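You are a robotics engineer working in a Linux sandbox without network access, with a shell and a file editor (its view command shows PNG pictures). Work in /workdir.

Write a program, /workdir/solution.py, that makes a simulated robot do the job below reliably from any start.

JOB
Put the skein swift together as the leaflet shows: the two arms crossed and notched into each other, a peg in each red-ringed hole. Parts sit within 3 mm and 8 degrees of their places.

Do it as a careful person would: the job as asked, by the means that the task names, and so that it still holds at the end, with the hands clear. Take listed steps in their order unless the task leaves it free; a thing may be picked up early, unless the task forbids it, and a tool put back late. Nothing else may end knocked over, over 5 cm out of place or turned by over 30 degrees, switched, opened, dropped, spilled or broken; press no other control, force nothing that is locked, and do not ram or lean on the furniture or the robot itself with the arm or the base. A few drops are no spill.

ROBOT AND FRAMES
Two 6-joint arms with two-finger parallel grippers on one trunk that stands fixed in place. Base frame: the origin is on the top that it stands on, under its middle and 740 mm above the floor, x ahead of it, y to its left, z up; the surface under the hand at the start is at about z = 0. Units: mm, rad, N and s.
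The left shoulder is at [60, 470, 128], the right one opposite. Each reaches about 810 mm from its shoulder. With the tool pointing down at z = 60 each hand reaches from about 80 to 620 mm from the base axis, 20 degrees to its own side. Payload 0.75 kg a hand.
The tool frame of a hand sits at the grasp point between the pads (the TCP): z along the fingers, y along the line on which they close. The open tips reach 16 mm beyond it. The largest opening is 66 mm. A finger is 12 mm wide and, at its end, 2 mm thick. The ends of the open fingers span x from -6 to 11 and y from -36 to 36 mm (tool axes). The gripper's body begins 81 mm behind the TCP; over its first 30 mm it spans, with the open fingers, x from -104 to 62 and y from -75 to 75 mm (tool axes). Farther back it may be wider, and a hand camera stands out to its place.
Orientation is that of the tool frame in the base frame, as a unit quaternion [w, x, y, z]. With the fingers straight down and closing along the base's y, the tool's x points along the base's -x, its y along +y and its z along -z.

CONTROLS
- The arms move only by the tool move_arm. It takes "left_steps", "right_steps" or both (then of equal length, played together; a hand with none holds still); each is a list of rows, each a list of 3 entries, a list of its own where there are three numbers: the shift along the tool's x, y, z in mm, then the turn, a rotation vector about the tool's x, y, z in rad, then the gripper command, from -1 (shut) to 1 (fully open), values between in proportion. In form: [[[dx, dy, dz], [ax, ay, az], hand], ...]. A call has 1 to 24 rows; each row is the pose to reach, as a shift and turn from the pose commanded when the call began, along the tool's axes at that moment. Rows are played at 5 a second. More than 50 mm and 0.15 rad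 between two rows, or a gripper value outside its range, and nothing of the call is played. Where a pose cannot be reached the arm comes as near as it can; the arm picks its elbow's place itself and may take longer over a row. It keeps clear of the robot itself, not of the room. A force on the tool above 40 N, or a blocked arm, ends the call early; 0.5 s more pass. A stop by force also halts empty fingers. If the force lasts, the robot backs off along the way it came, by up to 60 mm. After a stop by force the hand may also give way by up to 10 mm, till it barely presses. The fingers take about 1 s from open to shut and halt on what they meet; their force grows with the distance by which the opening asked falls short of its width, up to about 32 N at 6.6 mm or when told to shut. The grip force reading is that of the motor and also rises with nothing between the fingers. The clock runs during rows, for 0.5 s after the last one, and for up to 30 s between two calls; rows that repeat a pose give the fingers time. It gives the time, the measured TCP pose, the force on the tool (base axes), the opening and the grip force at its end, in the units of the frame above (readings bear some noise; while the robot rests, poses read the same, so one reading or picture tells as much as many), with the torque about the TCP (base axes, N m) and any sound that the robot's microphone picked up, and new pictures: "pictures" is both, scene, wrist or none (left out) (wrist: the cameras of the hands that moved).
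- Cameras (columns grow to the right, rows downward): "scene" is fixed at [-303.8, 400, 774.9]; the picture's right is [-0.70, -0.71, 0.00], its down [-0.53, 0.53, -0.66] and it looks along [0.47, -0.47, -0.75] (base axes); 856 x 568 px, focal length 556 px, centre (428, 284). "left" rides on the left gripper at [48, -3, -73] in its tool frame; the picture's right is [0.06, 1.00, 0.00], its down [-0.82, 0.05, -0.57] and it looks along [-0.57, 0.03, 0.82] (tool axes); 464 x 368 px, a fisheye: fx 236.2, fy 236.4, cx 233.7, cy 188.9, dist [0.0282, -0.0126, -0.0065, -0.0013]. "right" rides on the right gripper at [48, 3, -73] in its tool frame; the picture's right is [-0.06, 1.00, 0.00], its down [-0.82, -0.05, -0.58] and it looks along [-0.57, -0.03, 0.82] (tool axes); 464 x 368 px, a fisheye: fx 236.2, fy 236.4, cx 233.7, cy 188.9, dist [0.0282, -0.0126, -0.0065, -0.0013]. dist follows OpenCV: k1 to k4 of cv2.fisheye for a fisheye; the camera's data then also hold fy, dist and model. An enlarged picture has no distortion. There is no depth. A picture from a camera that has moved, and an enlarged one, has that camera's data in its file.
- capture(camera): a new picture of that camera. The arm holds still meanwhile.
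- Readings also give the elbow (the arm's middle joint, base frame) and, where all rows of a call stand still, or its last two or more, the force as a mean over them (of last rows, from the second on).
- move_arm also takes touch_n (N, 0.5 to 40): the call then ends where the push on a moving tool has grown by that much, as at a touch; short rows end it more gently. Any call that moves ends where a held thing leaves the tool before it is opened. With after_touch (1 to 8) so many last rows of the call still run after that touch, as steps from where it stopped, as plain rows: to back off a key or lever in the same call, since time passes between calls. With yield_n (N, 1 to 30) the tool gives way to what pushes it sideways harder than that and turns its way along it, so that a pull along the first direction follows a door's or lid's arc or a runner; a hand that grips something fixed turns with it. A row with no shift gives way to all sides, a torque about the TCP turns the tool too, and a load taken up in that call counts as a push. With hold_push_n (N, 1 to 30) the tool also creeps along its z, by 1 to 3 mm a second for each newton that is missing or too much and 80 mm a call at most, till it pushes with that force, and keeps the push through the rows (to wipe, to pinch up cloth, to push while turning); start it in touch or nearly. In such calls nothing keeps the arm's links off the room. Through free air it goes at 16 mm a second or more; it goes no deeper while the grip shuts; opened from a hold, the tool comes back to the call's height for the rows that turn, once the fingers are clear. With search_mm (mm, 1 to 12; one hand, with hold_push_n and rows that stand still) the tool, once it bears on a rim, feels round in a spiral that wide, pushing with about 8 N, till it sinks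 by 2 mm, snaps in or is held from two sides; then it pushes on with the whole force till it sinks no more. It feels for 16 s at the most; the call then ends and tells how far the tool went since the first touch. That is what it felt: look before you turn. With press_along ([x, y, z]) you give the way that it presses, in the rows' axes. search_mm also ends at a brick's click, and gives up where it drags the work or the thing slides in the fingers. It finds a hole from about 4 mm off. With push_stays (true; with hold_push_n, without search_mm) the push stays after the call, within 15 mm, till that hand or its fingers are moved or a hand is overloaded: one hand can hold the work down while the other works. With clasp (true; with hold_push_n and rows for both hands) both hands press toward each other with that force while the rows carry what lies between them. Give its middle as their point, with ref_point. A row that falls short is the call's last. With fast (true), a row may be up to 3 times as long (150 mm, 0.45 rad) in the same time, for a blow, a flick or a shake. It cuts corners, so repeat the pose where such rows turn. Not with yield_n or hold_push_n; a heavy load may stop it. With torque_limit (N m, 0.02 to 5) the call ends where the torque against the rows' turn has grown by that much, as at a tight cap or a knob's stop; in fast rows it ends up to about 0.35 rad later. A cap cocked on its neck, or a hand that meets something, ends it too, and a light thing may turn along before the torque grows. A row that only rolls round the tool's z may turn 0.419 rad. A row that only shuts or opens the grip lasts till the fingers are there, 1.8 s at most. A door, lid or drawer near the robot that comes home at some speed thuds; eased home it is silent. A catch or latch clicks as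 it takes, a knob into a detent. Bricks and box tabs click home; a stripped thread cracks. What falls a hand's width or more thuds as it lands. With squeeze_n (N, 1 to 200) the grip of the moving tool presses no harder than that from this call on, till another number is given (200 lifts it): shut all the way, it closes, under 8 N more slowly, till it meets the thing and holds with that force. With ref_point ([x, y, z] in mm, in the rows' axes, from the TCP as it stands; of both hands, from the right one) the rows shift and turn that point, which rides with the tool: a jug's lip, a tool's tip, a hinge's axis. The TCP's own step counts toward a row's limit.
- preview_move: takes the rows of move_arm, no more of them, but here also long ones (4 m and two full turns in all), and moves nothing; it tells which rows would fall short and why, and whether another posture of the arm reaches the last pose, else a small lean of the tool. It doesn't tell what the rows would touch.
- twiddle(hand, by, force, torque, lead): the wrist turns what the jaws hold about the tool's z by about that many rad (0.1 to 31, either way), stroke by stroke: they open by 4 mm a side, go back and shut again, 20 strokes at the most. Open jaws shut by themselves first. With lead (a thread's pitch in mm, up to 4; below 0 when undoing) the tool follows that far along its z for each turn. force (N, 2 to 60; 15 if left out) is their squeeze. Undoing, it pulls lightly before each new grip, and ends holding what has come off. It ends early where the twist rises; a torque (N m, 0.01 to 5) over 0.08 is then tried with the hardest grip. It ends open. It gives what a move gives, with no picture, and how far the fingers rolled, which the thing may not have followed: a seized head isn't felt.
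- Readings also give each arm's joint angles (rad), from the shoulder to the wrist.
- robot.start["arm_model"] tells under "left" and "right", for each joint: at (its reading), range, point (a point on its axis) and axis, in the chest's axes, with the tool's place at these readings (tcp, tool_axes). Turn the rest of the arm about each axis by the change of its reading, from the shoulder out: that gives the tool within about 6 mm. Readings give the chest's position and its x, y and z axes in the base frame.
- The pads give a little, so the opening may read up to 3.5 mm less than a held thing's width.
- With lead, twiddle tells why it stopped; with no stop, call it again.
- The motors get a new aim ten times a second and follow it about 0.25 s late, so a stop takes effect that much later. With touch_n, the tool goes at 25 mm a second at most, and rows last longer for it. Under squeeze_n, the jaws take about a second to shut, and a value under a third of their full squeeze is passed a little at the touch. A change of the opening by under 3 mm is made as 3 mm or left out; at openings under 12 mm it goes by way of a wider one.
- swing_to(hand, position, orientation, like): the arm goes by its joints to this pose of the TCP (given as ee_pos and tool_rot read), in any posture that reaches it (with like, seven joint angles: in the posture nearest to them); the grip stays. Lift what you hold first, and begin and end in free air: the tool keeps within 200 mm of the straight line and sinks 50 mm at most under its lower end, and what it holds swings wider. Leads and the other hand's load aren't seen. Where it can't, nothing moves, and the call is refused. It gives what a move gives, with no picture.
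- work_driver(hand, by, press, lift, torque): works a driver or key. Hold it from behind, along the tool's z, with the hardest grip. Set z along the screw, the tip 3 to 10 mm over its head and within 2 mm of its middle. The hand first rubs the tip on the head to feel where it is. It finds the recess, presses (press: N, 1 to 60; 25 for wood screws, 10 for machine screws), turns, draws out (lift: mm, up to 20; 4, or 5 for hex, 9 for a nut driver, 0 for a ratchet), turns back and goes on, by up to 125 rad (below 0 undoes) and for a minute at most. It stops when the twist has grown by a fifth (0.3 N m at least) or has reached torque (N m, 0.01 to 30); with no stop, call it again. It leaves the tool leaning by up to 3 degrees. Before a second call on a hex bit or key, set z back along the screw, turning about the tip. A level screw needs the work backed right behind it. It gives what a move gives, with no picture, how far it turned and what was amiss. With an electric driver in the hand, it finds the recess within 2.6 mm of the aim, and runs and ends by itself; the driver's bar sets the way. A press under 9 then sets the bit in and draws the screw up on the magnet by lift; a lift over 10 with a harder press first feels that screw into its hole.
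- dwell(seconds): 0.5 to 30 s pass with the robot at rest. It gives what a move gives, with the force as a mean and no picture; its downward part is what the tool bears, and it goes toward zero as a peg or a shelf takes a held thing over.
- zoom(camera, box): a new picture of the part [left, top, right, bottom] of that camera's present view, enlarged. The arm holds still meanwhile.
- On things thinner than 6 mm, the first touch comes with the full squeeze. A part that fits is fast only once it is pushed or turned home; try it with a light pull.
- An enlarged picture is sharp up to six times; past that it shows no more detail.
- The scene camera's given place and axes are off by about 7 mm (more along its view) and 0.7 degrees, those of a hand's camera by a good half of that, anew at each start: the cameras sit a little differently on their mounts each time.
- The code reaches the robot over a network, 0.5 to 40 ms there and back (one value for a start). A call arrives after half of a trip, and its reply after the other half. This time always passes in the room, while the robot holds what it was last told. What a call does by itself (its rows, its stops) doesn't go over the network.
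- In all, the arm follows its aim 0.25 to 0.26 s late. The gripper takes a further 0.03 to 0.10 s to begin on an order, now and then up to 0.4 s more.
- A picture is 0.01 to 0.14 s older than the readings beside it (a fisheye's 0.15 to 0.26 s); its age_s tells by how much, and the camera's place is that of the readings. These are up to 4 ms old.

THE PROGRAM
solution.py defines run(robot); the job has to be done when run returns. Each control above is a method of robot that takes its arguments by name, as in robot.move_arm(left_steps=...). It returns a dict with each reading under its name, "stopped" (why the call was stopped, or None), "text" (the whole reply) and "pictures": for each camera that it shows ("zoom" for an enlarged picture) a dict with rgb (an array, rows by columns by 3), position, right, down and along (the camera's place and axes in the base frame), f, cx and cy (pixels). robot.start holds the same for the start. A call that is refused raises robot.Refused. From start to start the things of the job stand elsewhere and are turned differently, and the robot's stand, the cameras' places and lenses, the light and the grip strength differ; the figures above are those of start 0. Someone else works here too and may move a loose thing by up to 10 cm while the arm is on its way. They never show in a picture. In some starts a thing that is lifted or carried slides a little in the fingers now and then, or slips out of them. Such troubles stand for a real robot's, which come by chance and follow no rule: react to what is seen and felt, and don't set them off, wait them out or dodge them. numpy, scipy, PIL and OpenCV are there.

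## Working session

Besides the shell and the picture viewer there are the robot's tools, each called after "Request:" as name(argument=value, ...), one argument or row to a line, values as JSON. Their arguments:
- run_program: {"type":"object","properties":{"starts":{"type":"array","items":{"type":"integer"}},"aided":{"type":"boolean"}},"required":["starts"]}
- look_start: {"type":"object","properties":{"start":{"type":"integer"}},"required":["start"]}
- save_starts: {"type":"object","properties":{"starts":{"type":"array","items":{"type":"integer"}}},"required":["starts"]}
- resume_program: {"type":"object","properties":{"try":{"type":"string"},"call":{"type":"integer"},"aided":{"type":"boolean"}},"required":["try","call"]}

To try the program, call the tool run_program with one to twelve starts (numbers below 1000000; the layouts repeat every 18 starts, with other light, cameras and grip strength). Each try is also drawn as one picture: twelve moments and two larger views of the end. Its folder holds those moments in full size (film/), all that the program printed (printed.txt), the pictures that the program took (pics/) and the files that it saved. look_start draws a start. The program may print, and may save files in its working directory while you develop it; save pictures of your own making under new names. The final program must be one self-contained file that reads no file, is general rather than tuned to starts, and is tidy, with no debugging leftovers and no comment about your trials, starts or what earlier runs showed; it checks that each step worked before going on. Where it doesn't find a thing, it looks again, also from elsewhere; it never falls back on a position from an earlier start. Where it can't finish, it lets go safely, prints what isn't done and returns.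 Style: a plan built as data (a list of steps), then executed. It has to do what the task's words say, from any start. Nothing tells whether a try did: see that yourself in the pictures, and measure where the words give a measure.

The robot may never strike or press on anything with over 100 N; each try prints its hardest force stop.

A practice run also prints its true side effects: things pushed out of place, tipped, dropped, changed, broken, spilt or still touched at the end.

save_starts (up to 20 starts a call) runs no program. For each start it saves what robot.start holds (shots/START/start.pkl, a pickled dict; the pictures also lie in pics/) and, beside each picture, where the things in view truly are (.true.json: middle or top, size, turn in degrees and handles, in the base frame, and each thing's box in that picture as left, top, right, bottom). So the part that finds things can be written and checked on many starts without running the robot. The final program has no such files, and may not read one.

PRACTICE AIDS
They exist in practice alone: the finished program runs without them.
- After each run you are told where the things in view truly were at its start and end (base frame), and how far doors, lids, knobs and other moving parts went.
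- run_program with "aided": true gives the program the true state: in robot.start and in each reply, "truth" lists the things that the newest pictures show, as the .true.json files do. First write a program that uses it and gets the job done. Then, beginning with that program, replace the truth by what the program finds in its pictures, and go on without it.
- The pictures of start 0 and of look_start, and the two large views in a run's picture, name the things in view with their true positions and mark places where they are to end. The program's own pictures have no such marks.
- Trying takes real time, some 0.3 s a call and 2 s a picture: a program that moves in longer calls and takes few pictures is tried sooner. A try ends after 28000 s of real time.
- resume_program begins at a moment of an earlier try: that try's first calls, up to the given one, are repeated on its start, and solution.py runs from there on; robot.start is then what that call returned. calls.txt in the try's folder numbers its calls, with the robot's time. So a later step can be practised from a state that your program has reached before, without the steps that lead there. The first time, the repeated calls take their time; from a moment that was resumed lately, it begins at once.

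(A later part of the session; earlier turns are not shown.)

```bash
cd /workdir && cat src/c_table.py
```

```text
# ---------------------------------------------------------------- what stands on the table

def solid(centre, half, radius=0.0, R=None):
    """A box with these half sizes, widened by radius across its z: with no width of its own, a cylinder."""
    return Pose(R, centre), np.array(half, float), radius


def pillar(x, y, radius, height):
    return solid((x, y, height / 2), (0, 0, height / 2), radius)


def rod(a, b, radius):
    return solid((a + b) / 2, (0, 0, np.linalg.norm(b - a) / 2), radius, swing(UP, unit(b - a)))


def distances(points, solids):
    """Signed distance of each point from each solid."""
    flat, columns = points.reshape(-1, 3).astype(np.float32), []
    for pose, half, radius in solids:
        x, y, z = np.abs((flat - pose.t.astype(np.float32)) @ pose.R.astype(np.float32)).T - half.astype(np.float32)[:, None]
        across = np.hypot(np.maximum(x, 0), np.maximum(y, 0)) + np.minimum(np.maximum(x, y), 0) - np.float32(radius)
        columns.append(np.hypot(np.maximum(across, 0), np.maximum(z, 0)) + np.minimum(np.maximum(across, z), 0))
    return np.stack(columns, -1).reshape(*points.shape[:-1], -1)


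def upright(pose, pivot=(0, 0, 0)):
    """The pose stood exactly level about one of its points, unless it clearly leans."""
    return pose.turned(swing(pose.axis, UP), pose(pivot)) if angle_between(pose.axis, UP) < 7 * DEG else pose


def tool_down(yaw, lean):
    """Tool rotation with the fingers leaning from straight down toward yaw, and the camera on the opposite side."""
    return about(2, yaw) @ about(1, -np.asarray(lean, float)) @ np.diag([-1.0, 1, -1])


def grasp(lean, pad, point):
    """The tool's pose in a part's frame that puts a spot between the pads on a point of the part."""
    R = tool_down(0.0, lean * DEG)
    return Pose(R, point - R @ pad)


class Thing:
    """A loose thing: pose is where it was last seen (None if unknown), base the thing that it sits on (None: the table)."""
    turns, wobble, least_score, tilt_error = np.zeros(1), np.zeros(1), 0.9, None
    looks = solids = shape = None

    def __init__(self, name):
        self.name, self.pose, self.base, self.seat, self.anchor = name, None, None, None, None

    def extent(self, margin):
        """Corners of a box round the thing, for aiming a camera."""
        return self.pose(np.vstack([pose(grid(both(1), both(1), both(1)) * (half + (radius + margin, radius + margin, 0)))
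                                    for pose, half, radius in self.solids]))

    def could_be(self, view, pose, others):
        return True


class Foot(Thing):
    shape, looks, least_score, tilt_error, top = FOOT, FOOT_LOOKS, 0.7, (0.6, 0.6), PIN_TOP
    solids = [pillar(0, 0, FOOT_RADIUS, 16), pillar(0, 0, 19, SEAT_HEIGHT), pillar(0, 0, 4, PIN_TOP)]


class Block(Thing):
    shape, looks, least_score, tilt_error = BLOCK, BLOCK_LOOKS, 1.0, (2.0, 2.0)
    turns, wobble = np.arange(0, 180, 10) * DEG, np.array([-10, -5, 0, 5, 10, 80, 85, 90, 95, 100]) * DEG
    solids = [solid((0, 0, BLOCK_HEIGHT / 2), (55, 60, BLOCK_HEIGHT / 2))]


class Leaflet(Thing):
    shape, looks, least_score = LEAFLET, LEAFLET_LOOKS, 0.65
    turns, wobble = np.arange(0, 360, 6) * DEG, np.array([-4, 0, 4]) * DEG
    solids = [solid(LEAFLET.face((0, 0, 150)), (222, 12, 160), R=LEAFLET.face.R), solid((0, 45, 85), (130, 55, 85))]


class Arm(Thing):
    """A bar of the swift. It is held beside its notch, so that the camera looks down on its middle hole."""
    looks, least_score, tilt_error, top = ARM_LOOKS, 0.8, (0.6, 4.0), ARM_HEIGHT
    turns, wobble = np.arange(0, 180, 3) * DEG, np.arange(-9, 10, 3) * DEG
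    solids = [solid((0, 0, ARM_HEIGHT / 2), (ARM_LENGTH / 2, ARM_WIDTH / 2, ARM_HEIGHT / 2))]
    balls = np.array([(x, y, 10, 11.5) for x in np.linspace(-152, 152, 19) for y in (-6, 6)])
    spins = Pose.flat(0, 0, 0, [0, np.pi])
    grasps = {lean: grasp(lean, (3.5, 0, 9), (30, 0, 12.5)) for lean in (-25, -12, 0, 12, 25)}
    swings = np.arange(-12, 13, 3) * DEG
    pivot, opening, widths, clear_of_tips, lift = (0, 0, ARM_HEIGHT), 48.0, (25, 33), 24.0, 40.0
    close_up, seat_view = grid([-75, 160], both(25), [ARM_HEIGHT]), grid([0], both(130), [ARM_HEIGHT])

    def __init__(self, name, tone):
        super().__init__(name)
        self.shape, self.tone = ARMS[tone], tone

    def could_be(self, view, pose, others):
        """Its rings have to be red, and its wood of the right tone: the dark one is reddish even where it glares."""
        _, redness, _ = colours_at(view, pose(ARM_LOOKS[0][2]), others)
        _, a, b = colours_at(view, pose(ARM_LOOKS[2][2]), others)
        dark = 2 * np.sum(a > 0.45 * b - 2.5) > len(a)
        return 2 * np.sum(redness > 24) >= len(redness) and dark == (self.tone == "dark")


class Peg(Thing):
    """A peg. It is held by its knob with a leaning hand, so that the camera sees its tenon."""
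    shape, looks, least_score = PEG, LYING_PEG_LOOKS, 0.8
    turns = np.arange(0, 360, 10) * DEG
    solids = [pillar(0, 0, 10.9, PEG_LENGTH)]
    balls = np.array([(0, 0, 4, 4.5)] + [(0, 0, z, 10.5) for z in (20, 38, 56, 75)])
    spins = Pose.flat(0, 0, 0, np.arange(0, 360, 15) * DEG)
    grasps = {lean: grasp(lean, (3.5, 0, -1), (0, 0, 77)) for lean in (22, 31, 40)}
    swings = np.arange(-30, 31, 2.5) * DEG
    pivot, opening, widths, clear_of_tips, lift = (0, 0, 77), 42.0, (12, 24), 28.0, 35.0
    close_up, seat_view = grid(both(22), both(22), [-5, PEG_LENGTH]), grid(both(45), both(45), [TENON])


class Table:
    """The robot's picture of the table: what stands where, and how its arms get past it."""

    def __init__(self, robot):
        self.robot = robot
        self.hands = [Hand(robot, "left"), Hand(robot, "right")]
        self.foot, self.block, self.leaflet = Foot("foot"), Block("peg block"), Leaflet("leaflet")
        self.dark, self.pale = Arm("dark arm", "dark"), Arm("pale arm", "pale")
        self.pegs = [Peg(f"peg {i + 1}") for i in range(4)]
        self.things = [self.foot, self.dark, self.pale, self.block, self.leaflet] + self.pegs
        self.fixtures = [pillar(0, 0, 54, 110), rod(np.array([0.0, 0, 80]), np.array([-230.0, 0, 780]), 36)]
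        for hand in self.hands:
            x, y, _ = hand.shoulder
            self.fixtures += [pillar(x, y, 105, 22), solid((x - 120, y, 32), (85, 55, 32))]
        self.chance = np.random.default_rng(0)

    def put(self, thing, pose):
        """Note a thing's pose; what sits on it goes along."""
        for rider in self.things:
            if rider.base is thing and rider.pose is not None and thing.pose is not None:
                self.put(rider, pose @ thing.pose.inv() @ rider.pose)
        thing.pose = pose
        for hand in self.hands:
            if hand.load is thing:
                hand.hold = hand.tool.inv() @ pose

    def placed(self):
        """All things with a known pose; a held one is where its hand has it now."""
        for hand in self.hands:
            if hand.load:
                hand.load.pose = hand.tool @ hand.hold
        return [thing for thing in self.things if thing.pose is not None]

    # -- keeping clear

    def obstacles(self, hand, without=None):
        """(owner, solid) of everything that this hand could run into; the other arm makes way unless it holds a part."""
        found = [("table", solid((0, 0, -50), (3e3, 3e3, 50))), (hand, pillar(*hand.shoulder[:2], 62, 190))]
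        found += [("fixture", fixture) for fixture in self.fixtures]
        for other in self.hands:
            if other is not hand:
                _, fore, tool = other.links(other.q if other.load else PARKED)
                found += [(other, part) for part in (pillar(*other.shoulder[:2], 62, 190), rod(other.shoulder, fore.t, 50),
                                                     rod(fore.t, tool(-HAND_LENGTH * UP), 55), rod(tool(-240 * UP), tool(20 * UP), 115))]
        return found + [(thing, (thing.pose @ pose, half, radius)) for thing in self.placed() if thing is not without
                        for pose, half, radius in thing.solids]

    def clearance(self, hand, q, opening, load=None, hold=None, touching=()):
        """How far the arm and its load are from anything, in each posture; fingers and load may be at the touching things."""
        centres, radii = hand.balls(q, opening)
        tips = len(radii) - 2 * len(FINGER_BALLS)
        if load:
            centres = np.concatenate([centres, (hand.forward(q) @ hold)(load.balls[:, :3])], -2)
            radii = np.r_[radii, load.balls[:, 3]]
        owners, solids = zip(*self.obstacles(hand, load))
        gaps = distances(centres, solids) - radii[:, None].astype(np.float32)
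        gaps[..., :len(UPPER_BALLS), owners.index(hand)] = np.inf
        gaps[..., tips:, [i for i, owner in enumerate(owners) if owner in touching]] = np.inf
        return gaps.min((-1, -2))

    def strain(self, hand, tools, opening, load=None, hold=None, touching=(), room=25.0):
        """How awkward each tool pose is for this hand; infinite if it cannot be had."""
        q = hand.inverse(tools)
        wrist = tools.t - HAND_LENGTH * tools.axis - hand.shoulder
        span, spare = np.linalg.norm(wrist, axis=-1), np.minimum(q - JOINT_LOW, JOINT_HIGH - q)
        possible = (span < 597) & (spare > 0).all(-1)
        gap = np.full(span.shape, -1.0)
        if possible.any():
            gap[possible] = self.clearance(hand, q[possible], opening, load, hold, touching)
        excess = [(span - 545) / 22, (span - 400) / 200, (170 - np.linalg.norm(wrist[..., :2], axis=-1)) / 40, (0.3 - spare.min(-1)) / 0.12,
                  3 * (1 - gap / room), np.abs(q[..., 3]) / 0.8, np.abs(q[..., WRIST_ROLL]) / 4]
        return np.where(gap > 1.5, sum(np.maximum(x, 0) ** 2 for x in excess), np.inf)

    def route(self, hand, goal):
        """Postures to pass through on the way to goal, well clear of everything."""
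        start, opening = hand.q, max(hand.width, 0)
        travel = np.linalg.norm(np.diff(hand.balls(np.linspace(start, goal, 9), opening)[0], axis=0), axis=-1).max(1).sum()
        share = np.linspace(0, 1, int(np.clip(travel / 22, 8, 36)))[:, None]

        def rate(vias):
            knots = np.concatenate([np.tile(start, (len(vias), 1, 1)), vias, np.tile(goal, (len(vias), 1, 1))], 1)
            q = knots[:, :-1, None] + share * np.diff(knots, axis=1)[:, :, None]
            gaps = self.clearance(hand, q, opening, hand.load, hand.hold)
            stride = np.linalg.norm(np.diff(knots, axis=1) * (500, 500, 350, 150, 200, 120), axis=-1)[..., None] / len(share)
            height = hand.forward(q).t[..., 2] / 300 if hand.load else 0
            least = gaps.min((1, 2))
            cost = (stride * (1 + height + (np.maximum(32 - gaps, 0) / 6) ** 2)).sum((1, 2))
            return cost + 300 * np.maximum(needed - least, 0), least

        needed = min(14.0, self.clearance(hand, np.array([start, goal]), opening, hand.load, hand.hold).min() - 1)
        straight = np.linspace(start, goal, 4)[None, 1:3]
        if rate(straight)[1][0] >= (30 if needed == 14 else needed):
            return [goal]
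        ends = np.array([start, goal])
        raised = np.array([(0, -up, -bend, 0, up + bend, 0) for up in (0, 0.15, 0.35, 0.6, 0.9) for bend in (0.2, 0, -0.3, -0.6)])
        vias = np.concatenate([straight + raised[:, None], ends + raised[:, None]])
        for spread in (0.3, 0.2, 0.15, 0.1, 0.05, 0.0):
            vias = np.clip(vias, JOINT_LOW, JOINT_HIGH)
            cost, least = rate(vias)
            best, gap = vias[np.argsort(cost)[:4]], least[cost.argmin()]
            vias = np.concatenate([best, np.repeat(best, 7, 0) + self.chance.normal(0, spread, (28, 2, 6)) * (0.6, 0.6, 1, 1, 1, 1.5)])
        if gap < min(needed, 5):
            raise Trouble(f"there is no free way for the {hand.side} arm")
        return [*best[0], goal]

    def travel(self, hand, q):
        for posture in self.route(hand, q):
            hand.move(posture, 20.0 if hand.load else 30.0)

    def park(self, hand):
        if np.abs(hand.q - PARKED).max() > 0.15:
            self.travel(hand, PARKED)

    def take_turn(self, hand):
        """Get the other arm out of this one's way."""
        for other in self.hands:
            if other is not hand and not other.load:
                self.park(other)

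    def go_and_face(self, hand, point, distance, unlike=()):
        """Bring the hand's camera to look at a point from some distance, turned otherwise than the unlike tool poses."""
        yaws, leans = np.meshgrid(np.arange(0, 360, 20) * DEG, np.array([-25, -12, 0, 15, 30]) * DEG)
        R = tool_down(yaws.ravel(), leans.ravel())
        tools = Pose(R, point - R @ (hand.mount.t + distance * unit(np.array([-0.3, 0, 1]))))
        cost = self.strain(hand, tools, hand.width, hand.load, hand.hold, room=60.0)
        for earlier in unlike:
            cost += 6 * np.maximum(1.2 - np.linalg.norm(rotvec_of(R @ earlier.R.T), axis=1), 0)
        if np.isinf(cost.min()):
            return False
        self.travel(hand, hand.inverse(tools[cost.argmin()]))
        return True

    # -- seeing

    def scene(self, points=None):
        """A new picture of the scene camera, whole or enlarged round the given points."""
        if points is None:
            view = View(self.robot.capture(camera="scene")["pictures"]["scene"])
        else:
            box = View(self.robot.start["pictures"]["scene"]).box_round(points)
            view = View(self.robot.zoom(camera="scene", box=box)["pictures"]["zoom"])
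        view.hide_balls(np.linspace((0, 0, 30), (-230, 0, 780), 40), np.r_[48, 45, 40, np.full(37, 26)])
        for hand in self.hands:
            view.hide_balls(*hand.balls(hand.q, hand.width))
        return view

    def others(self, thing):
        return [(other.shape, other.pose) for other in self.placed() if other is not thing]

    def accept(self, thing, pose, hand):
        """Take a pose as seen; a thing that stands on the table also teaches the hand its joint offsets."""
        if hand is None:
            thing.anchor = np.r_[pose.t[:2], pose.R[:2, 0] if len(thing.turns) > 1 else (0, 0)]
        elif thing.tilt_error and thing.base is None:
            pose = hand.learn(thing.name, pose, thing.tilt_error, thing.anchor)
        self.put(thing, pose)

    def fit_near(self, view, thing, guess, slack):
        """The thing's fit within slack of a guessed pose, or None if it does not show there."""
        others = self.others(thing)
        fit = match(view, thing.shape, guess, slack, thing.wobble, others)
        good = fit.support > 0.62 and fit.count > 40 and abs(fit.pose.t[2] - guess.t[2]) < 28
        return fit if good and thing.could_be(view, fit.pose, others) else None

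    def spot(self, view, thing, slack, hand=None):
        """Find a thing in a picture within slack of where it is thought to be."""
        fit = self.fit_near(view, thing, upright(thing.pose), slack)
        if fit:
            self.accept(thing, fit.pose, hand)
        return bool(fit)

    def spot_load(self, view, hand):
        """Find how the hand's load lies between the fingers; it may have slid or swung there."""
        others, part = self.others(hand.load), hand.load
        fit = match(view, part.shape, part.pose, 12, part.swings, others, hand.tool @ Pose(about(0, np.pi / 2)))
        found = fit.support > 0.6 and fit.count > 40
        if found:
            self.put(part, fit.pose)
        return found

    def track(self, view, thing, give=(0.5, 0.5, 3), shift=4.0):
        """Follow a thing that has hardly moved since it was last seen."""
        others = self.others(thing)
        fit = refine([view], thing.shape, thing.pose, (12, 6, 3, 2), others, give, shift)
        found = fit.support > 0.55 and fit.count > 30
        if found:
            self.put(thing, fit.pose)
        return found

    def search(self, view, thing, hand=None):
        """Look for a thing all over a picture."""
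        places = likely_places(view, thing.looks, thing.turns, SEAT_HEIGHT if thing.seat else 0.0)
        fits = [(score, self.fit_near(view, thing, guess, 12)) for score, guess in places if score > thing.least_score]
        fits = [(score * fit.support, fit.pose) for score, fit in fits if fit]
        if fits:
            self.accept(thing, max(fits, key=lambda item: item[0])[1], hand)
        return bool(fits)
```

```bash
cd /workdir && cat src/d_steps.py; cat dev/hook.py; cat dev/build.sh; cat dev/lib.py
```

```text
# ---------------------------------------------------------------- the steps of the job

LOOKOUTS = [(65, 0.0), (45, 0.5), (80, 1.0), (20, 0.8)]
HOVER = 7.0


class Seat:
    """Where one of parts belongs: at place on base.

    Coming down, the part's point mate meets the base entry mm above that; from stand_off the camera sees both.
    """

    def __init__(self, parts, base, place, mate, entry, stand_off, keyed=False):
        self.parts, self.base, self.place, self.mate = parts, base, place, np.array(mate, float)
        self.entry, self.stand_off, self.keyed = entry, np.array(stand_off, float), keyed

    def goal(self):
        return upright(self.base.pose, (*self.place.t[:2], self.base.top)) @ self.place

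    def miss(self, part):
        """Where the part's mating point is, counted from where it belongs."""
        return part.pose(self.mate) - self.goal()(self.mate)

    def fits(self, part):
        miss, goal = self.miss(part), self.goal()
        askew = abs(np.sin(part.pose.yaw - goal.yaw)) if self.keyed else 0
        return np.abs(miss).max() < 3.0 and angle_between(part.pose.axis, goal.axis) < 7 * DEG and askew < 0.1

    def filled(self):
        return any(part.seat is self for part in self.parts)


class Job(Table):
    """The actions that the plan is made of."""

    def __init__(self, robot):
        super().__init__(robot)
        self.seats = [Seat([self.dark], self.foot, Pose.flat(0, 0, SEAT_HEIGHT), (0, 0, 0), PIN_TOP - SEAT_HEIGHT, (0, 50, 18)),
                      Seat([self.pale], self.dark, Pose.flat(0, 0, 0, np.pi / 2), (0, 0, ARM_HEIGHT / 2),
                           PIN_TOP - SEAT_HEIGHT - ARM_HEIGHT / 2, (0, 45, 20), keyed=True)]
        self.seats += [Seat(self.pegs, arm, Pose.flat(x, 0, ARM_HEIGHT - TENON), (0, 0, 0), TENON, (-15, 32, 25))
                       for arm in (self.dark, self.pale) for x in both(RING_AT)]
        self.surveyed = self.checked = False

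    # -- finding things

    def lookout(self, hand, index):
        """Look down on the table from high up."""
        inward, far = LOOKOUTS[index]
        self.take_turn(hand)
        self.travel(hand, PARKED + (-hand.sign * inward * DEG, 0.3 * far, -0.35 * far, 0, 0, 0))

    def survey(self):
        """Find everything, and let each hand learn how it truly stands."""
        for hand in self.hands:
            q = hand.q
            while hand.forward(q).t[2] < 350:
                q[SHOULDER] -= 0.02
            hand.move(q)
            hand.move(PARKED)
        things = [self.foot, self.dark, self.pale, self.block, self.leaflet]
        view = self.scene(grid([-400, 700], both(480), [0, 250]))
        for thing in things:
            self.search(view, thing)
        for index, hand in itertools.product(range(len(LOOKOUTS)), self.hands):
            if index and all(thing.pose for thing in things):
                break
            self.lookout(hand, index)
            if index == 0:
                hand.find_mount()
            view = hand.look()
            for thing in things:
                if not (thing.pose and self.spot(view, thing, 45, hand)):
                    self.search(view, thing, hand)
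        missing = [thing.name for thing in things[:4] if not thing.pose]
        if missing:
            raise Trouble("not found: " + ", ".join(missing))
        for peg, (x, y) in zip(self.pegs, BLOCK_HOLES):
            peg.pose, peg.base = self.block.pose @ Pose.flat(x, y, BLOCK_HEIGHT - TENON), self.block
        for hand in self.hands[::-1]:
            self.take_turn(hand)
            taken = []
            for distance in (230, 190):
                if self.go_and_face(hand, self.foot.pose(35 * UP), distance, taken):
                    taken.append(hand.tool)
                    self.locate(hand, self.foot, 30)
        self.surveyed = True

    def locate(self, hand, thing, slack):
        """See a thing afresh from where the hand is; if it has gone from its place, seek it and start over."""
        view = hand.look(thing.extent(slack))
        if not self.spot(view, thing, slack, hand):
            self.seek(thing, hand)
            raise Trouble(f"the {thing.name} was not where it had been")
        return view

    def seek(self, thing, hand):
        if self.search(hand.look(), thing, hand) or self.search(self.scene(), thing):
            return
        for index, other in itertools.product(range(len(LOOKOUTS)), self.hands):
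            self.lookout(other, index)
            if self.search(other.look(), thing, other):
                return
        raise Trouble(f"the {thing.name} is nowhere to be seen")

    # -- choosing

    def picking_strain(self, hand, part, grip):
        """The strain of taking a part with a grip, for each of its spins."""
        tools = upright(part.pose, part.pivot) @ part.spins @ grip
        at, before = (self.strain(hand, poses, part.opening, touching=(part, part.base, "table"), room=15.0)
                      for poses in (tools, tools @ Pose(None, -60 * UP)))
        return at + 0.3 * before

    def seating_strain(self, hand, part, hold, seat, goals):
        """The strain of bringing a held part to each of the goals, in each of its spins."""
        poses = Pose(goals.R[..., None, :, :], goals.t[..., None, :]) @ part.spins
        touching = (seat.base, self.foot, self.dark, self.pale, "table")
        return sum(share * self.strain(hand, poses.shifted(UP * height) @ hold.inv(), part.opening, part, hold, touching)
                   for share, height in ((0.7, 0.0), (0.3, seat.entry + 25)))

    def ways(self, seat, goals):
        """(strain for each goal, hand, part, spin, grip) of all ways to fill a seat."""
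        ways = []
        for hand, part in itertools.product(self.hands, seat.parts):
            for grip in part.grasps.values() if part.pose and not part.seat else ():
                picking = self.picking_strain(hand, part, grip)
                if np.isfinite(picking.min()):
                    seating = self.seating_strain(hand, part, grip.inv(), seat, goals).min(-1)
                    ways.append((picking.min() + seating, hand, part, part.spins[picking.argmin()], grip))
        return ways

    def choose_heading(self):
        """Choose how the cross is to lie, so that it is clear of everything and all its holes are easy to reach."""
        headings = Pose.flat(*self.foot.pose.t, np.arange(0, 180, 7.5) * DEG)
        poses, total = {self.foot: headings}, 0
        for seat in self.seats:
            goals = poses[seat.parts[0]] = poses[seat.base] @ seat.place
            total += np.min([np.full(len(goals.t), 100.0)] + [way[0] for way in self.ways(seat, goals)], 0)
        self.seats[0].place = Pose.flat(0, 0, SEAT_HEIGHT, headings[total.argmin()].yaw - self.foot.pose.yaw)

    # -- picking up

    def pick(self, seat):
        """Take a part for the seat with the hand and grip that suit best."""
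        ways = self.ways(seat, seat.goal())
        strain, hand, part, spin, grip = min(ways, key=lambda way: way[0], default=[np.inf] * 5)
        if np.isinf(strain):
            raise Trouble(f"no hand can bring a part to the {seat.base.name}")
        self.take_turn(hand)
        self.put(part, part.pose @ spin)

        def tool(back):
            return upright(part.pose, part.pivot) @ grip @ Pose(None, -back * UP)

        hand.opening = part.opening
        self.travel(hand, hand.inverse(tool(70)))
        if part.base is self.block:
            view = self.locate(hand, self.block, 30)
            found = self.spot(view, part, 6)
        else:
            found = self.locate(hand, part, 30)
        for back in (part.clear_of_tips, 0, 0, 0):
            if not found:
                raise Trouble(f"the {part.name} was lost from sight")
            hand.settle(hand.inverse(tool(back)), 15.0)
            found = self.track(hand.look(part.pose(part.close_up)), part)
            if back == 0 and np.abs(tool(0).local(hand.tool.t) / (2.0, 1.0, 2.5)).max() < 1:
                break
        hand.grip(0.0)
        if not part.widths[0] < hand.width < part.widths[1]:
            raise Trouble(f"the fingers did not close on the {part.name}")
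        hand.load, hand.hold, part.base = part, hand.tool.inv() @ part.pose, None
        hand.move(hand.inverse(hand.tool.shifted(part.lift * UP)), 8.0)
        self.see_load(hand)
        return hand

    def see_load(self, hand):
        part = hand.load
        if not part.widths[0] < hand.width < part.widths[1]:
            raise Trouble(f"the {part.name} has left the fingers")
        view = hand.look((hand.tool @ hand.hold)(part.close_up))
        if not self.spot_load(view, hand):
            raise Trouble(f"the {part.name} cannot be made out in the fingers")

    # -- putting in place

    def fill(self, seat):
        """Fetch a part, put it in its seat, let go and see that it sits there."""
        self.checked = False
        if seat is self.seats[0]:
            self.choose_heading()
        hand = next((hand for hand in self.hands if hand.load), None) or self.pick(seat)
        part = hand.load
        strain = self.seating_strain(hand, part, hand.hold, seat, seat.goal())
        if np.isinf(strain.min()):
            raise Trouble(f"the {part.name} cannot be brought to its place as it is held")
        spin = part.spins[strain.argmin()]

        def posture(offset):
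            return hand.inverse(seat.goal() @ spin @ Pose(None, offset) @ hand.hold.inv())

        stand_offs = [seat.stand_off * (1, side, 1) + seat.entry * UP for side in (1, -1)]
        stand_off = min(stand_offs, key=lambda offset: self.strain(hand, hand.forward(posture(offset)[None]), 30, part, hand.hold)[0])
        self.travel(hand, posture(stand_off))
        self.see_load(hand)
        self.locate(hand, seat.base, 30)
        hand.move(posture((seat.entry + HOVER + 8) * UP), 12.0)
        for _ in range(4):
            self.watch(hand, seat)
            hand.move(posture((seat.entry + HOVER) * UP), 6.0)
            if self.lower(hand, seat, self.line_up(hand, seat, spin), posture):
                break
            hand.move(hand.inverse(hand.tool.shifted((seat.entry + HOVER + 8 - seat.miss(part)[2]) * UP)), 6.0)
        else:
            raise Trouble(f"the {part.name} does not go in")
        hand.grip(part.opening)
        hand.load, part.base = None, seat.base
        self.put(part, seat.goal() @ spin)
        hand.move(hand.inverse(hand.tool @ Pose(None, -35 * UP)), 8.0, may_touch=True)
        hand.move(hand.inverse(hand.tool @ Pose(None, -35 * UP)), 15.0)
        view = self.locate(hand, seat.base, 12)
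        if not (self.spot(view, part, 8) and seat.fits(part)):
            raise Trouble(f"the {part.name} does not sit in its place")
        part.seat = seat

    def watch(self, hand, seat):
        """See the held part and its seat in one picture; returns how far it is from its place."""
        part, base = hand.load, seat.base
        self.placed()
        view = hand.look(np.vstack([part.pose(part.close_up), seat.goal()(part.seat_view)]))
        if not (self.track(view, part, (2, 2, 2)) and self.track(view, base)):
            raise Trouble(f"the {part.name} and the {base.name} cannot both be seen")
        return seat.miss(part)

    def line_up(self, hand, seat, spin):
        """Nudge the part over its seat with the joints that move finely; returns the shoulder's turn per mm down."""
        joints = [WAIST, WRIST_PITCH, SHOULDER] + [WRIST_ROLL] * seat.keyed

        def error(change):
            q = hand.q
            q[joints] += change
            pose = hand.forward(q) @ hand.hold
            return np.r_[pose(seat.mate) - goal(seat.mate) - (seat.entry - 1) * UP, [60 * wrap(pose.yaw - goal.yaw)] * seat.keyed]

        self.watch(hand, seat)
        nudged = False
        for attempt in range(16):
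            goal = seat.goal() @ spin
            change = least_squares(error, np.zeros(len(joints)), x_scale=0.01).x
            plunge = change * (np.array(joints) == SHOULDER)
            if np.linalg.norm(np.delete(error(plunge), 2)) > 0.3 + 0.03 * attempt:
                q, nudged = hand.q, True
                q[joints] += change - plunge
                hand.move(q, 3.0)
            elif nudged:
                self.watch(hand, seat)
                nudged = False
            else:
                break
        self.placed()
        return plunge.sum() / (seat.miss(hand.load)[2] - seat.entry + 1)

    def lower(self, hand, seat, dip, posture):
        """Bring the part down into its seat, bit by bit; False if it gets stuck on the way."""
        height, stalls = seat.miss(hand.load)[2], 0
        q = hand.q
        q[SHOULDER] += dip * (height - seat.entry + 6)
        for _ in range(10):
            hand.move(q, 3.0, may_touch=True)
            before, height = height, self.watch(hand, seat)[2]
            if height < 2.5:
                return True
            stalls = stalls + 1 if height > min(before - 1.5, seat.entry - 1.5) else 0
            if stalls == 2:
                return False
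            q = posture(max(height - (10 if stalls == 0 else 5), -1) * UP)
        return False

    # -- ending

    def finish(self):
        for hand in self.hands:
            self.park(hand)
        self.checked = True

    def recover(self):
        pass


class Step:
    def __init__(self, what, do, done, tries):
        self.what, self.do, self.done, self.tries = what, do, done, tries


def make_plan(job):
    names = ["put the dark arm on the foot's pin", "notch the pale arm into it"] + [f"put a peg in ringed hole {i + 1}" for i in range(4)]
    return [Step("find the parts", job.survey, lambda: job.surveyed, 2),
            *[Step(name, partial(job.fill, seat), seat.filled, 2) for name, seat in zip(names, job.seats)],
            Step("take the hands away and check the swift", job.finish, lambda: job.checked, 3)]


def run(robot):
    job = Job(robot)
    plan = make_plan(job)
    while True:
        step = next((step for step in plan if not step.done()), None)
        if step is None or step.tries == 0:
            break
        step.tries -= 1
        try:
            step.do()
        except (Trouble, robot.Refused) as trouble:
            print(f"{step.what}: {trouble}")
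            job.recover()
    undone = [step.what for step in plan if not step.done()]
    print("Not done: " + "; ".join(undone) if undone else "The swift is put together.")


# ======== dev hook
import pickle, time as _time, os, traceback
np.set_printoptions(precision=1,suppress=True,linewidth=170)
_S={'n':0,'fit':None,'pic':0,'log':[],'truth':None,'views':[]}
_out=open('debug.txt','w')
def say(*a):
    print(f"[{_S['n']}]",*a,file=_out,flush=True)
class Spy:
    def __init__(s,r): s.r=r; s.start=r.start; s.Refused=r.Refused
    def __getattr__(s,n):
        def f(**k):
            r=getattr(s.r,n)(**k); _S['n']+=1; _S['log'].append((n,k,{a:b for a,b in r.items() if a not in ('pictures','arm_model')}))
            if r.get('truth'): _S['truth']=r['truth']
            if r.get('stopped'): say('STOPPED',r['stopped'])
            t=r.get('text','')
            for w in ('thud','click','sound','heard'):
                if w in t.lower(): say('SOUND',[l for l in t.splitlines() if w in l.lower()]); break
            return r
        return f
def _ps(p): return f"{p.t} yaw{p.yaw/DEG:.1f} ax{p.axis[:2]/DEG}"
_refine=refine
def refine(*a,**k):
    _S['fit']=_refine(*a,**k); return _S['fit']
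def _mark(view,thing,pose,ok):
    if not hasattr(view,'im'):
        view.im=view.rgb[...,::-1].copy(); view.no=_S['n']
        cv2.drawContours(view.im,cv2.findContours(view.hidden,cv2.RETR_LIST,cv2.CHAIN_APPROX_SIMPLE)[0],-1,(255,0,255))
        cv2.putText(view.im,str(view.no),(4,16),0,0.6,(0,255,255),2)
    if pose is not None:
        for u,v in contour(view,thing.shape,pose,_S['job'].others(thing))[1]: cv2.circle(view.im,(int(u*16),int(v*16)),12,(255,255,0) if ok else (0,0,255),-1,cv2.LINE_AA,4)
    cv2.imwrite(f"o_{view.no:03d}.jpg",view.im,[1,88])
def _wrap_see(name):
    old=getattr(Table,name)
    def f(self,view,thing,*a,**k):
        t=thing.load if name=='spot_load' else thing
        self.placed(); before=t.pose; _S['fit']=None; t0=_time.process_time()
        _S['views'].append((_S['n'],name,t.name,view.pose.R,view.pose.t,[(x.name,x.pose.R,x.pose.t) for x in self.placed()],[(h.reading,h.offsets,h.width,h.mount.R,h.mount.t) for h in self.hands]))
        ok=old(self,view,thing,*a,**k); fit=_S['fit']
        d='' if before is None or not ok else f"d{t.pose.t-before.t}"
        say(f"  {name} {t.name} {'ok' if ok else 'FAIL'}",'' if fit is None else f"s{fit.support:.2f} n{fit.count} e{fit.spread:.2f}",_ps(t.pose) if ok else '',d,f"{_time.process_time()-t0:.1f}s")
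        _mark(view,t,t.pose if ok else fit and fit.pose,ok); return ok
    setattr(Table,name,f)
for _n in ('spot','track','search','spot_load'): _wrap_see(_n)
def _wrap(cls,name,show):
    old=getattr(cls,name)
    def f(self,*a,**k):
        t0=_time.process_time(); r=old(self,*a,**k); say(name,show(self,r,*a),f"{_time.process_time()-t0:.1f}s"); return r
    setattr(cls,name,f)
_wrap(Hand,'learn',lambda h,r,*a:f"{h.side} {h.offsets/DEG}")
_wrap(Hand,'find_mount',lambda h,r,*a:f"{h.side} {r} {(h.given_mount.inv()@h.mount).t}")
_wrap(Hand,'grip',lambda h,r,*a:f"{h.side} {a} width {h.width}")
_wrap(Hand,'move',lambda h,r,q,*a:f"{h.side} tcp {h.tool.t} err {h.tool.t-h.forward(q).t} dq {(h.q-q)*1e3} F {_S['log'][-1][2][h.side+'_ft_force']} w {h.width}")
_wrap(Table,'route',lambda t,r,h,q:f"{h.side} {len(r)} -> {q}")
_wrap(Job,'watch',lambda j,r,h,s:f"MISS {r} yaw {wrap(2*(h.load.pose.yaw-s.goal().yaw))/2/DEG:.1f} tilt {h.load.pose.axis[:2]/DEG}")
_wrap(Job,'choose_heading',lambda j,r:f"{j.seats[0].goal().yaw/DEG:.0f}")
_wrap(Job,'lower',lambda j,r,*a:f"{r}")
_wrap(Job,'pick',lambda j,r,*a:f"{r.side} {r.load.name} hold {_ps(r.hold.inv())}")
_init=Job.__init__
def _i(self,robot): _S['job']=self; _init(self,robot)
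Job.__init__=_i
_print=print
def print(*a,**k):
    if 'file' not in k: say('PRINT',*a); a=(f"[{_S['n']}]",)+a
    _print(*a,**k)
_run=run
def run(robot):
    try: _run(Spy(robot))
    except Exception: print(traceback.format_exc()[-1500:])
    pickle.dump((_S['log'],_S['views']),open('log.pkl','wb')); print('robot time',[r['time'] for _,_,r in _S['log'] if 'time' in r][-1],'cpu',round(_time.process_time()))
#!/bin/bash
# usage: build.sh [extra files]  -> solution.py
cd /workdir; cat src/*.py "$@" > solution.py; python3 -m py_compile solution.py && wc -l solution.py
import glob,sys,time,pickle,json
for f in sorted(glob.glob('/workdir/src/*.py')): exec(compile(open(f).read(),f,'exec'))
_t=open('/workdir/dev/tools.py').read(); exec(_t[_t.index('np.set_printoptions'):])
class Fake:
    Refused=RuntimeError
    def __init__(s,st): s.start=st
    def capture(s,camera): return s.start
def load(run): return pickle.load(open(f'/workdir/runs/{run}/log.pkl','rb'))
def zooms(log): return {t:r['pictures']['zoom'] for n,t,k,r in log if n=='zoom'}
def jr(h,r):
    q=np.array(r[h+'_joint angles'])[[0,1,3,4,5,6]]
    return q*np.array([-1,1,1,-1,1,-1]) if h=='left' else q
def lookviews(s):
    D=pickle.load(open(sorted(glob.glob(f'/workdir/runs/*_start{s}/views.pkl'))[-1],'rb')); V={}
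    for k,p in D.items():
        V[k]=View(p)
        if 'hidden' in p: V[k].hidden=p['hidden']
    return V
```

```bash
cd /workdir && cp -r src bak/src_1610 && grep -n -E "MISS|lower|PRINT|STOP|SOUND" runs/012_start0/debug.txt | cut -c1-140 | head -120; ls runs/012_start0 | head -20; ls runs/012_start0/pics | wc -l
```

```text
77:[39] watch MISS [-1.6 -1.1 48.3] yaw 0.2 tilt [0.1 0. ] 0.2s
81:[41] watch MISS [-0.7  1.1 36.2] yaw -0.3 tilt [ 0.1 -0.4] 0.2s
90:[48] watch MISS [ 0.4 -0.4 36.5] yaw -0.3 tilt [-0.1 -0. ] 0.2s
94:[50] watch MISS [ 0.1 -1.1 33.4] yaw -0.3 tilt [-0.2 -0.1] 0.2s
98:[52] watch MISS [ 0.1 -1.  33.6] yaw 0.7 tilt [-3.9  3. ] 0.2s
99:[52] lower False 0.4s
103:[54] watch MISS [ 1.2 -0.7 42.2] yaw 0.8 tilt [-4.2  2.9] 0.2s
107:[56] watch MISS [-0.2 -0.6 42.6] yaw 0.0 tilt [-0.1  0.4] 0.2s
114:[61] watch MISS [-0.  -1.2 42.1] yaw 0.0 tilt [-0.1  0.3] 0.2s
118:[63] watch MISS [ 0.  -1.  42.1] yaw 0.1 tilt [-0.1  0.2] 0.2s
122:[65] watch MISS [-0.1 -1.1 33.1] yaw -0.0 tilt [ 0.2 -0.5] 0.2s
126:[67] watch MISS [ 0.1 -1.1 33.4] yaw 0.1 tilt [-0.1  0.7] 0.2s
127:[67] lower False 0.4s
131:[69] watch MISS [-0.5  0.2 43.3] yaw -0.1 tilt [-0.   0.4] 0.2s
135:[71] watch MISS [-1.4 -0.1 42.7] yaw -0.0 tilt [0.2 0.4] 0.2s
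145:[79] watch MISS [-0.5 -0.7 40.4] yaw -0.0 tilt [ 0.3 -0. ] 0.2s
152:[84] watch MISS [-0.1 -0.9 40.5] yaw 0.1 tilt [0.3 0.1] 0.2s
156:[86] watch MISS [-0.  -2.1 34.3] yaw 0.1 tilt [ 0.2 -0.1] 0.2s
160:[88] watch MISS [ 0.1 -2.1 34.3] yaw 0.1 tilt [-0.3  0.7] 0.2s
161:[88] lower False 0.4s
165:[90] watch MISS [-0.9 -2.5 48.1] yaw -0.0 tilt [-0.1  0.8] 0.2s
169:[92] watch MISS [ 0.6 -0.7 39.6] yaw -0.1 tilt [-0.1  0.4] 0.2s
176:[97] watch MISS [-0.  -0.7 37.9] yaw -0.1 tilt [-0.1  0.2] 0.2s
180:[99] watch MISS [-0.1 -1.4 33.4] yaw -0.1 tilt [0. 0.] 0.2s
184:[101] watch MISS [ 0.  -1.3 33.5] yaw 0.0 tilt [-0.   0.5] 0.2s
185:[101] lower False 0.4s
187:[102] PRINT put the dark arm on the foot's pin: the dark arm does not go in
197:[107] watch MISS [ 0.4 -1.4 47. ] yaw -0.3 tilt [ 0.1 -0.3] 0.2s
201:[109] watch MISS [ 0.1 -1.2 41.6] yaw -0.2 tilt [0.1 0.4] 0.2s
213:[119] watch MISS [-0.5 -0.7 41. ] yaw 0.1 tilt [0.1 0.7] 0.2s
218:[122] watch MISS [-0.3 -0.6 41.1] yaw 0.1 tilt [0.1 0.7] 0.2s
222:[124] watch MISS [-0.4 -2.6 34.8] yaw 0.0 tilt [-3.   0.7] 0.2s
226:[126] watch MISS [-0.2 -2.9 34.9] yaw -0.1 tilt [-1.8  0.8] 0.2s
227:[126] lower False 0.4s
231:[128] watch MISS [ 0.1 -1.9 49.2] yaw 0.1 tilt [-1.6  1.2] 0.2s
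235:[130] watch MISS [-0.3 -1.1 40.8] yaw 0.1 tilt [0.1 0. ] 0.2s
248:[141] watch MISS [-0.5 -1.2 39.8] yaw -0.2 tilt [ 0.1 -0.3] 0.2s
257:[148] watch MISS [ 0.2 -4.8 34.8] yaw -0.2 tilt [0.2 0.3] 0.2s
261:[150] watch MISS [ 0.2 -4.1 35.1] yaw -0.2 tilt [-0.5  1.4] 0.2s
262:[150] lower False 0.4s
266:[152] watch MISS [ 1.1 -4.3 46.6] yaw -0.4 tilt [-0.8  1.5] 0.2s
270:[154] watch MISS [-0.9 -1.2 41.3] yaw 0.0 tilt [-0.   0.2] 0.2s
278:[160] watch MISS [-0.5 -1.1 41. ] yaw 0.1 tilt [-0.   0.1] 0.2s
283:[163] watch MISS [ 0.1 -1.5 40. ] yaw 0.3 tilt [0.1 0.3] 0.2s
292:[170] watch MISS [-0.2 -0.4 37.8] yaw 0.4 tilt [ 0.3 -0. ] 0.2s
296:[172] watch MISS [ 0.9  0.  28.8] yaw 0.2 tilt [ 0.5 -1. ] 0.2s
300:[174] watch MISS [-0.1 -0.7 17.7] yaw 0.0 tilt [-0.1  0.3] 0.2s
304:[176] watch MISS [ 0.1 -0.8  7.6] yaw -0.1 tilt [-0.2  0.4] 0.2s
308:[178] watch MISS [ 0.2 -0.9  0.8] yaw 0.4 tilt [-0.3  0.4] 0.2s
309:[178] lower True 0.8s
316:[182] PRINT notch the pale arm into it: no hand can bring a part to the dark arm
317:[182] PRINT notch the pale arm into it: no hand can bring a part to the dark arm
318:[182] PRINT Not done: notch the pale arm into it; put a peg in ringed hole 1; put a peg in ringed hole 2; put a peg in ringed hole 3; pu
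319:[182] PRINT robot time 247.6 cpu 27
calls.txt
debug.txt
film
film.png
log.pkl
o_005.jpg
o_008.jpg
o_012.jpg
o_014.jpg
o_016.jpg
o_019.jpg
o_022.jpg
o_024.jpg
o_026.jpg
o_028.jpg
o_031.jpg
o_036.jpg
o_037.jpg
o_039.jpg
o_041.jpg
126
```

```bash
cd /workdir && sed -n 72,135p runs/012_start0/debug.txt | cut -c1-190; cat dev/mont.py; python3 dev/mont.py v/a.png 2 runs/012_start0/o_063.jpg runs/012_start0/o_065.jpg runs/012_start0/o_170.jpg runs/012_start0/o_178.jpg
```

```text
[37] learn left [ 0.1  0.2  0.1  2.9 -0.5  1. ] 0.0s
[37]   spot foot ok s0.87 n103 e1.13 [208.9 -74.9  -0.3] yaw0.5 ax[-0.1  0.6] d[-3.3 -0.4  1.1] 0.2s
[38] move left tcp [180.8 -54.3 109. ] err [-0.5 -1.5  0.1] dq [ -2.6   6.6 -11.4   3.2   7.   -8.5] F [-2.6, 14.6, -3.7] w 29.7 0.0s
[39]   track dark arm ok s0.90 n324 e0.34 [208.3 -75.5  90.4] yaw142.8 ax[0.1 0. ] d[ 0.1  0.  -0.2] 0.1s
[39]   track foot ok s0.95 n55 e0.73 [209.9 -75.2   0.1] yaw0.5 ax[-0.1  0.6] d[ 1.1 -0.3  0.4] 0.0s
[39] watch MISS [-1.6 -1.1 48.3] yaw 0.2 tilt [0.1 0. ] 0.2s
[40] move left tcp [181.9 -51.9  97.3] err [-0.3  1.3 -4.2] dq [-1.   5.4  4.1  2.4  0.9  0.1] F [-0.6, 0.1, -0.6] w 29.7 0.0s
[41]   track dark arm ok s0.91 n324 e0.34 [209.3 -73.3  78.3] yaw142.3 ax[ 0.1 -0.4] d[-0.  0.  0.] 0.1s
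[41]   track foot ok s0.95 n60 e0.66 [210.1 -75.1   0.1] yaw0.5 ax[-0.1  0.6] d[0.1 0.1 0. ] 0.0s
[41] watch MISS [-0.7  1.1 36.2] yaw -0.3 tilt [ 0.1 -0.4] 0.2s
[42] move left tcp [182.6 -52.9  97.1] err [0.1 0.4 0. ] dq [-1.4  2.  -3.5  4.4  6.6 -2.2] F [-0.8, -0.5, 1.8] w 29.7 0.0s
[43] move left tcp [182.9 -53.1  97.2] err [0.4 0.3 0. ] dq [ 1.2 -0.6  0.7 -1.   0.1  1.6] F [1.2, -6.4, 2.3] w 29.7 0.0s
[44] move left tcp [182.9 -53.1  97.1] err [ 0.4  0.3 -0.1] dq [ 0.8  0.1  0.2  0.   0.6 -0. ] F [1.7, -6.9, 1.8] w 29.7 0.0s
[45] move left tcp [182.9 -53.2  97.2] err [0.4 0.2 0.1] dq [ 0.7  0.3 -0.9 -0.   1.4  0. ] F [0.3, 0.2, 1.3] w 29.7 0.0s
[46] move left tcp [182.9 -53.2  97.1] err [ 0.4  0.2 -0.1] dq [ 0.8  0.1  0.2  0.   0.2 -0. ] F [-0.8, -1.0, 1.8] w 29.7 0.0s
[47] move left tcp [182.9 -53.2  97.1] err [ 0.4  0.2 -0. ] dq [0.8 0.  0.  0.  0.4 0. ] F [0.3, -0.5, 1.1] w 29.7 0.0s
[48]   track dark arm ok s0.91 n324 e0.34 [210.3 -74.5  78.7] yaw142.3 ax[-0.1 -0. ] d[ 0.   0.  -0.1] 0.1s
[48]   track foot ok s0.95 n59 e0.66 [210.  -74.9   0.2] yaw0.5 ax[-0.1  0.6] d[-0.1  0.2  0.1] 0.0s
[48] watch MISS [ 0.4 -0.4 36.5] yaw -0.3 tilt [-0.1 -0. ] 0.2s
[49] move left tcp [182.6 -53.7  94.1] err [-0.1 -1.   5. ] dq [-2.  -8.  -1.7  4.5 -0.8 -3.5] F [-1.2, 6.6, 2.4] w 29.7 0.0s
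[50]   track dark arm ok s0.91 n324 e0.35 [209.8 -75.3  75.6] yaw142.3 ax[-0.2 -0.1] d[-0.  0.  0.] 0.1s
[50]   track foot ok s0.97 n60 e0.65 [209.8 -74.9   0.2] yaw0.5 ax[-0.1  0.6] d[-0.2 -0.   0. ] 0.0s
[50] watch MISS [ 0.1 -1.1 33.4] yaw -0.3 tilt [-0.2 -0.1] 0.2s
[51] move left tcp [182.1 -53.8  91.6] err [ 0.1 -0.8  2.5] dq [ -2.4   1.7 -11.    5.9  10.5  -7.7] F [0.2, 0.5, 9.7] w 29.7 0.0s
[52]   track dark arm ok s0.89 n332 e0.36 [209.9 -75.   75.6] yaw143.3 ax[-3.9  3. ] d[ 0.4 -0.   2.6] 0.1s
[52]   track foot ok s0.98 n60 e0.62 [209.9 -74.8   0.1] yaw0.5 ax[-0.1  0.6] d[ 0.1  0.2 -0.2] 0.0s
[52] watch MISS [ 0.1 -1.  33.6] yaw 0.7 tilt [-3.9  3. ] 0.2s
[52] lower False 0.4s
[53] move left tcp [183.1 -54.2 100.1] err [ 1.4 -0.3 -6.7] dq [ 1.6 14.4 -2.9  2.3 -1.1 -1.8] F [-0.1, 0.0, -6.2] w 29.7 0.0s
[54]   track dark arm ok s0.90 n332 e0.36 [211.  -75.1  84.5] yaw143.4 ax[-4.2  2.9] d[-0.  -0.   0.4] 0.1s
[54]   track foot ok s0.98 n56 e0.71 [209.9 -75.2   0.3] yaw0.5 ax[-0.1  0.6] d[-0.  -0.4  0.2] 0.0s
[54] watch MISS [ 1.2 -0.7 42.2] yaw 0.8 tilt [-4.2  2.9] 0.2s
[55] move left tcp [183.3 -54.3 103. ] err [ 0.1 -0.3  1. ] dq [-0.2 -1.9  0.   0.8 -1.1 -2.8] F [-3.7, 15.6, -4.6] w 29.7 0.0s
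[56]   track dark arm ok s0.88 n332 e0.36 [209.8 -74.8  84.6] yaw142.6 ax[-0.1  0.4] d[0.  0.  0.1] 0.1s
[56]   track foot ok s0.93 n59 e0.68 [210.1 -75.    0. ] yaw0.5 ax[-0.1  0.6] d[ 0.2  0.2 -0.3] 0.0s
[56] watch MISS [-0.2 -0.6 42.6] yaw 0.0 tilt [-0.1  0.4] 0.2s
[57] move left tcp [183.5 -55.3 102.7] err [ 0.1 -0.7 -0.3] dq [-0.9  4.2 -6.1  2.1  3.2 -2.1] F [-3.3, 13.5, -2.3] w 29.7 0.0s
[58] move left tcp [183.5 -55.3 102.7] err [ 0.1 -0.6  0.1] dq [ 0.   0.   0.   0.  -3.3  0. ] F [-2.5, 12.1, -4.1] w 29.7 0.0s
[59] move left tcp [183.5 -55.3 102.7] err [ 0.1 -0.6  0.1] dq [ 0.   0.   0.   0.  -3.3  0. ] F [-1.2, 5.1, -2.5] w 29.7 0.0s
[60] move left tcp [183.5 -54.9 102.6] err [ 0.  -0.2 -0. ] dq [-0.1  2.  -3.4  0.2  2.6 -0. ] F [-1.6, 11.9, -3.0] w 29.7 0.0s
[61]   track dark arm ok s0.89 n332 e0.36 [209.9 -75.4  83.9] yaw142.7 ax[-0.1  0.3] d[-0. -0.  0.] 0.1s
[61]   track foot ok s0.93 n59 e0.67 [210.1 -75.   -0.2] yaw0.5 ax[-0.1  0.6] d[-0.   0.  -0.2] 0.0s
[61] watch MISS [-0.  -1.2 42.1] yaw 0.0 tilt [-0.1  0.3] 0.2s
[62] move left tcp [183.5 -54.8 102.7] err [ 0.  -0.2  0.4] dq [-1.4  1.2 -3.3  3.7  2.9 -0.8] F [-1.4, 9.0, -2.6] w 29.7 0.0s
[63]   track dark arm ok s0.89 n332 e0.36 [209.9 -75.1  83.8] yaw142.7 ax[-0.1  0.2] d[ 0.  0. -0.] 0.1s
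[63]   track foot ok s0.93 n58 e0.66 [210.  -74.9  -0.3] yaw0.5 ax[-0.1  0.6] d[-0.1  0.1 -0.1] 0.0s
[63] watch MISS [ 0.  -1.  42.1] yaw 0.1 tilt [-0.1  0.2] 0.2s
[64] move left tcp [183.5 -54.7  94.1] err [ 0.5 -0.9  5.3] dq [ 1.3 -6.9 -5.4 -2.   3.   2.2] F [-0.5, 1.4, 3.6] w 29.7 0.0s
[65]   track dark arm ok s0.91 n332 e0.35 [210.  -75.2  75. ] yaw142.6 ax[ 0.2 -0.5] d[ 0. -0. -0.] 0.1s
[65]   track foot ok s0.98 n59 e0.61 [210.2 -74.9  -0.1] yaw0.5 ax[-0.1  0.6] d[ 0.2 -0.   0.2] 0.0s
[65] watch MISS [-0.1 -1.1 33.1] yaw -0.0 tilt [ 0.2 -0.5] 0.2s
[66] move left tcp [183.4 -54.3  93.7] err [-0.1 -0.6  5.2] dq [-1.2 -8.4 -1.9  2.5  1.2 -4.4] F [1.9, -13.3, 5.3] w 29.7 0.0s
[67]   track dark arm ok s0.90 n332 e0.35 [209.7 -75.   75.1] yaw142.7 ax[-0.1  0.7] d[ 0.  0. -0.] 0.1s
[67]   track foot ok s0.97 n60 e0.61 [209.7 -74.7  -0.3] yaw0.5 ax[-0.1  0.6] d[-0.4  0.2 -0.2] 0.0s
[67] watch MISS [ 0.1 -1.1 33.4] yaw 0.1 tilt [-0.1  0.7] 0.2s
[67] lower False 0.4s
[68] move left tcp [183.1 -53.4 104.1] err [ 0.1  1.1 -4.8] dq [-0.2  5.5  6.   2.3 -2.5  1.4] F [1.1, -2.1, -7.9] w 29.7 0.0s
[69]   track dark arm ok s0.90 n332 e0.35 [209.6 -74.1  85.2] yaw142.5 ax[-0.   0.4] d[ 0. -0.  0.] 0.1s
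[69]   track foot ok s0.93 n60 e0.65 [210.2 -75.1  -0.1] yaw0.5 ax[-0.1  0.6] d[ 0.5 -0.4  0.2] 0.0s
[69] watch MISS [-0.5  0.2 43.3] yaw -0.1 tilt [-0.   0.4] 0.2s
[70] move left tcp [182.2 -53.8 103.4] err [-1.3  0.1  2. ] dq [-1.5 -5.2  2.5 -2.3 -0.3 -3.1] F [-3.4, 14.4, -3.3] w 29.7 0.0s
[71]   track dark arm ok s0.89 n332 e0.36 [208.5 -74.3  84.7] yaw142.6 ax[0.2 0.4] d[-0. -0.  0.] 0.1s
[71]   track foot ok s0.95 n59 e0.63 [210. -75.  -0.] yaw0.5 ax[-0.1  0.6] d[-0.2  0.1  0.1] 0.0s
[71] watch MISS [-1.4 -0.1 42.7] yaw -0.0 tilt [0.2 0.4] 0.2s
import sys
from PIL import Image
def mont(files,out,cols=3,size=None):
    ims=[Image.open(f).convert('RGB') if isinstance(f,str) else Image.fromarray(f) for f in files]
    if size: ims=[i.resize((size,int(i.height*size/i.width))) for i in ims]
    w=max(i.width for i in ims); h=max(i.height for i in ims)
    W=Image.new('RGB',(w*min(cols,len(ims)),h*((len(ims)+cols-1)//cols)))
    for k,i in enumerate(ims): W.paste(i,((k%cols)*w,(k//cols)*h))
    W.save(out)
if __name__=='__main__': mont(sys.argv[3:],sys.argv[1],int(sys.argv[2]))
```

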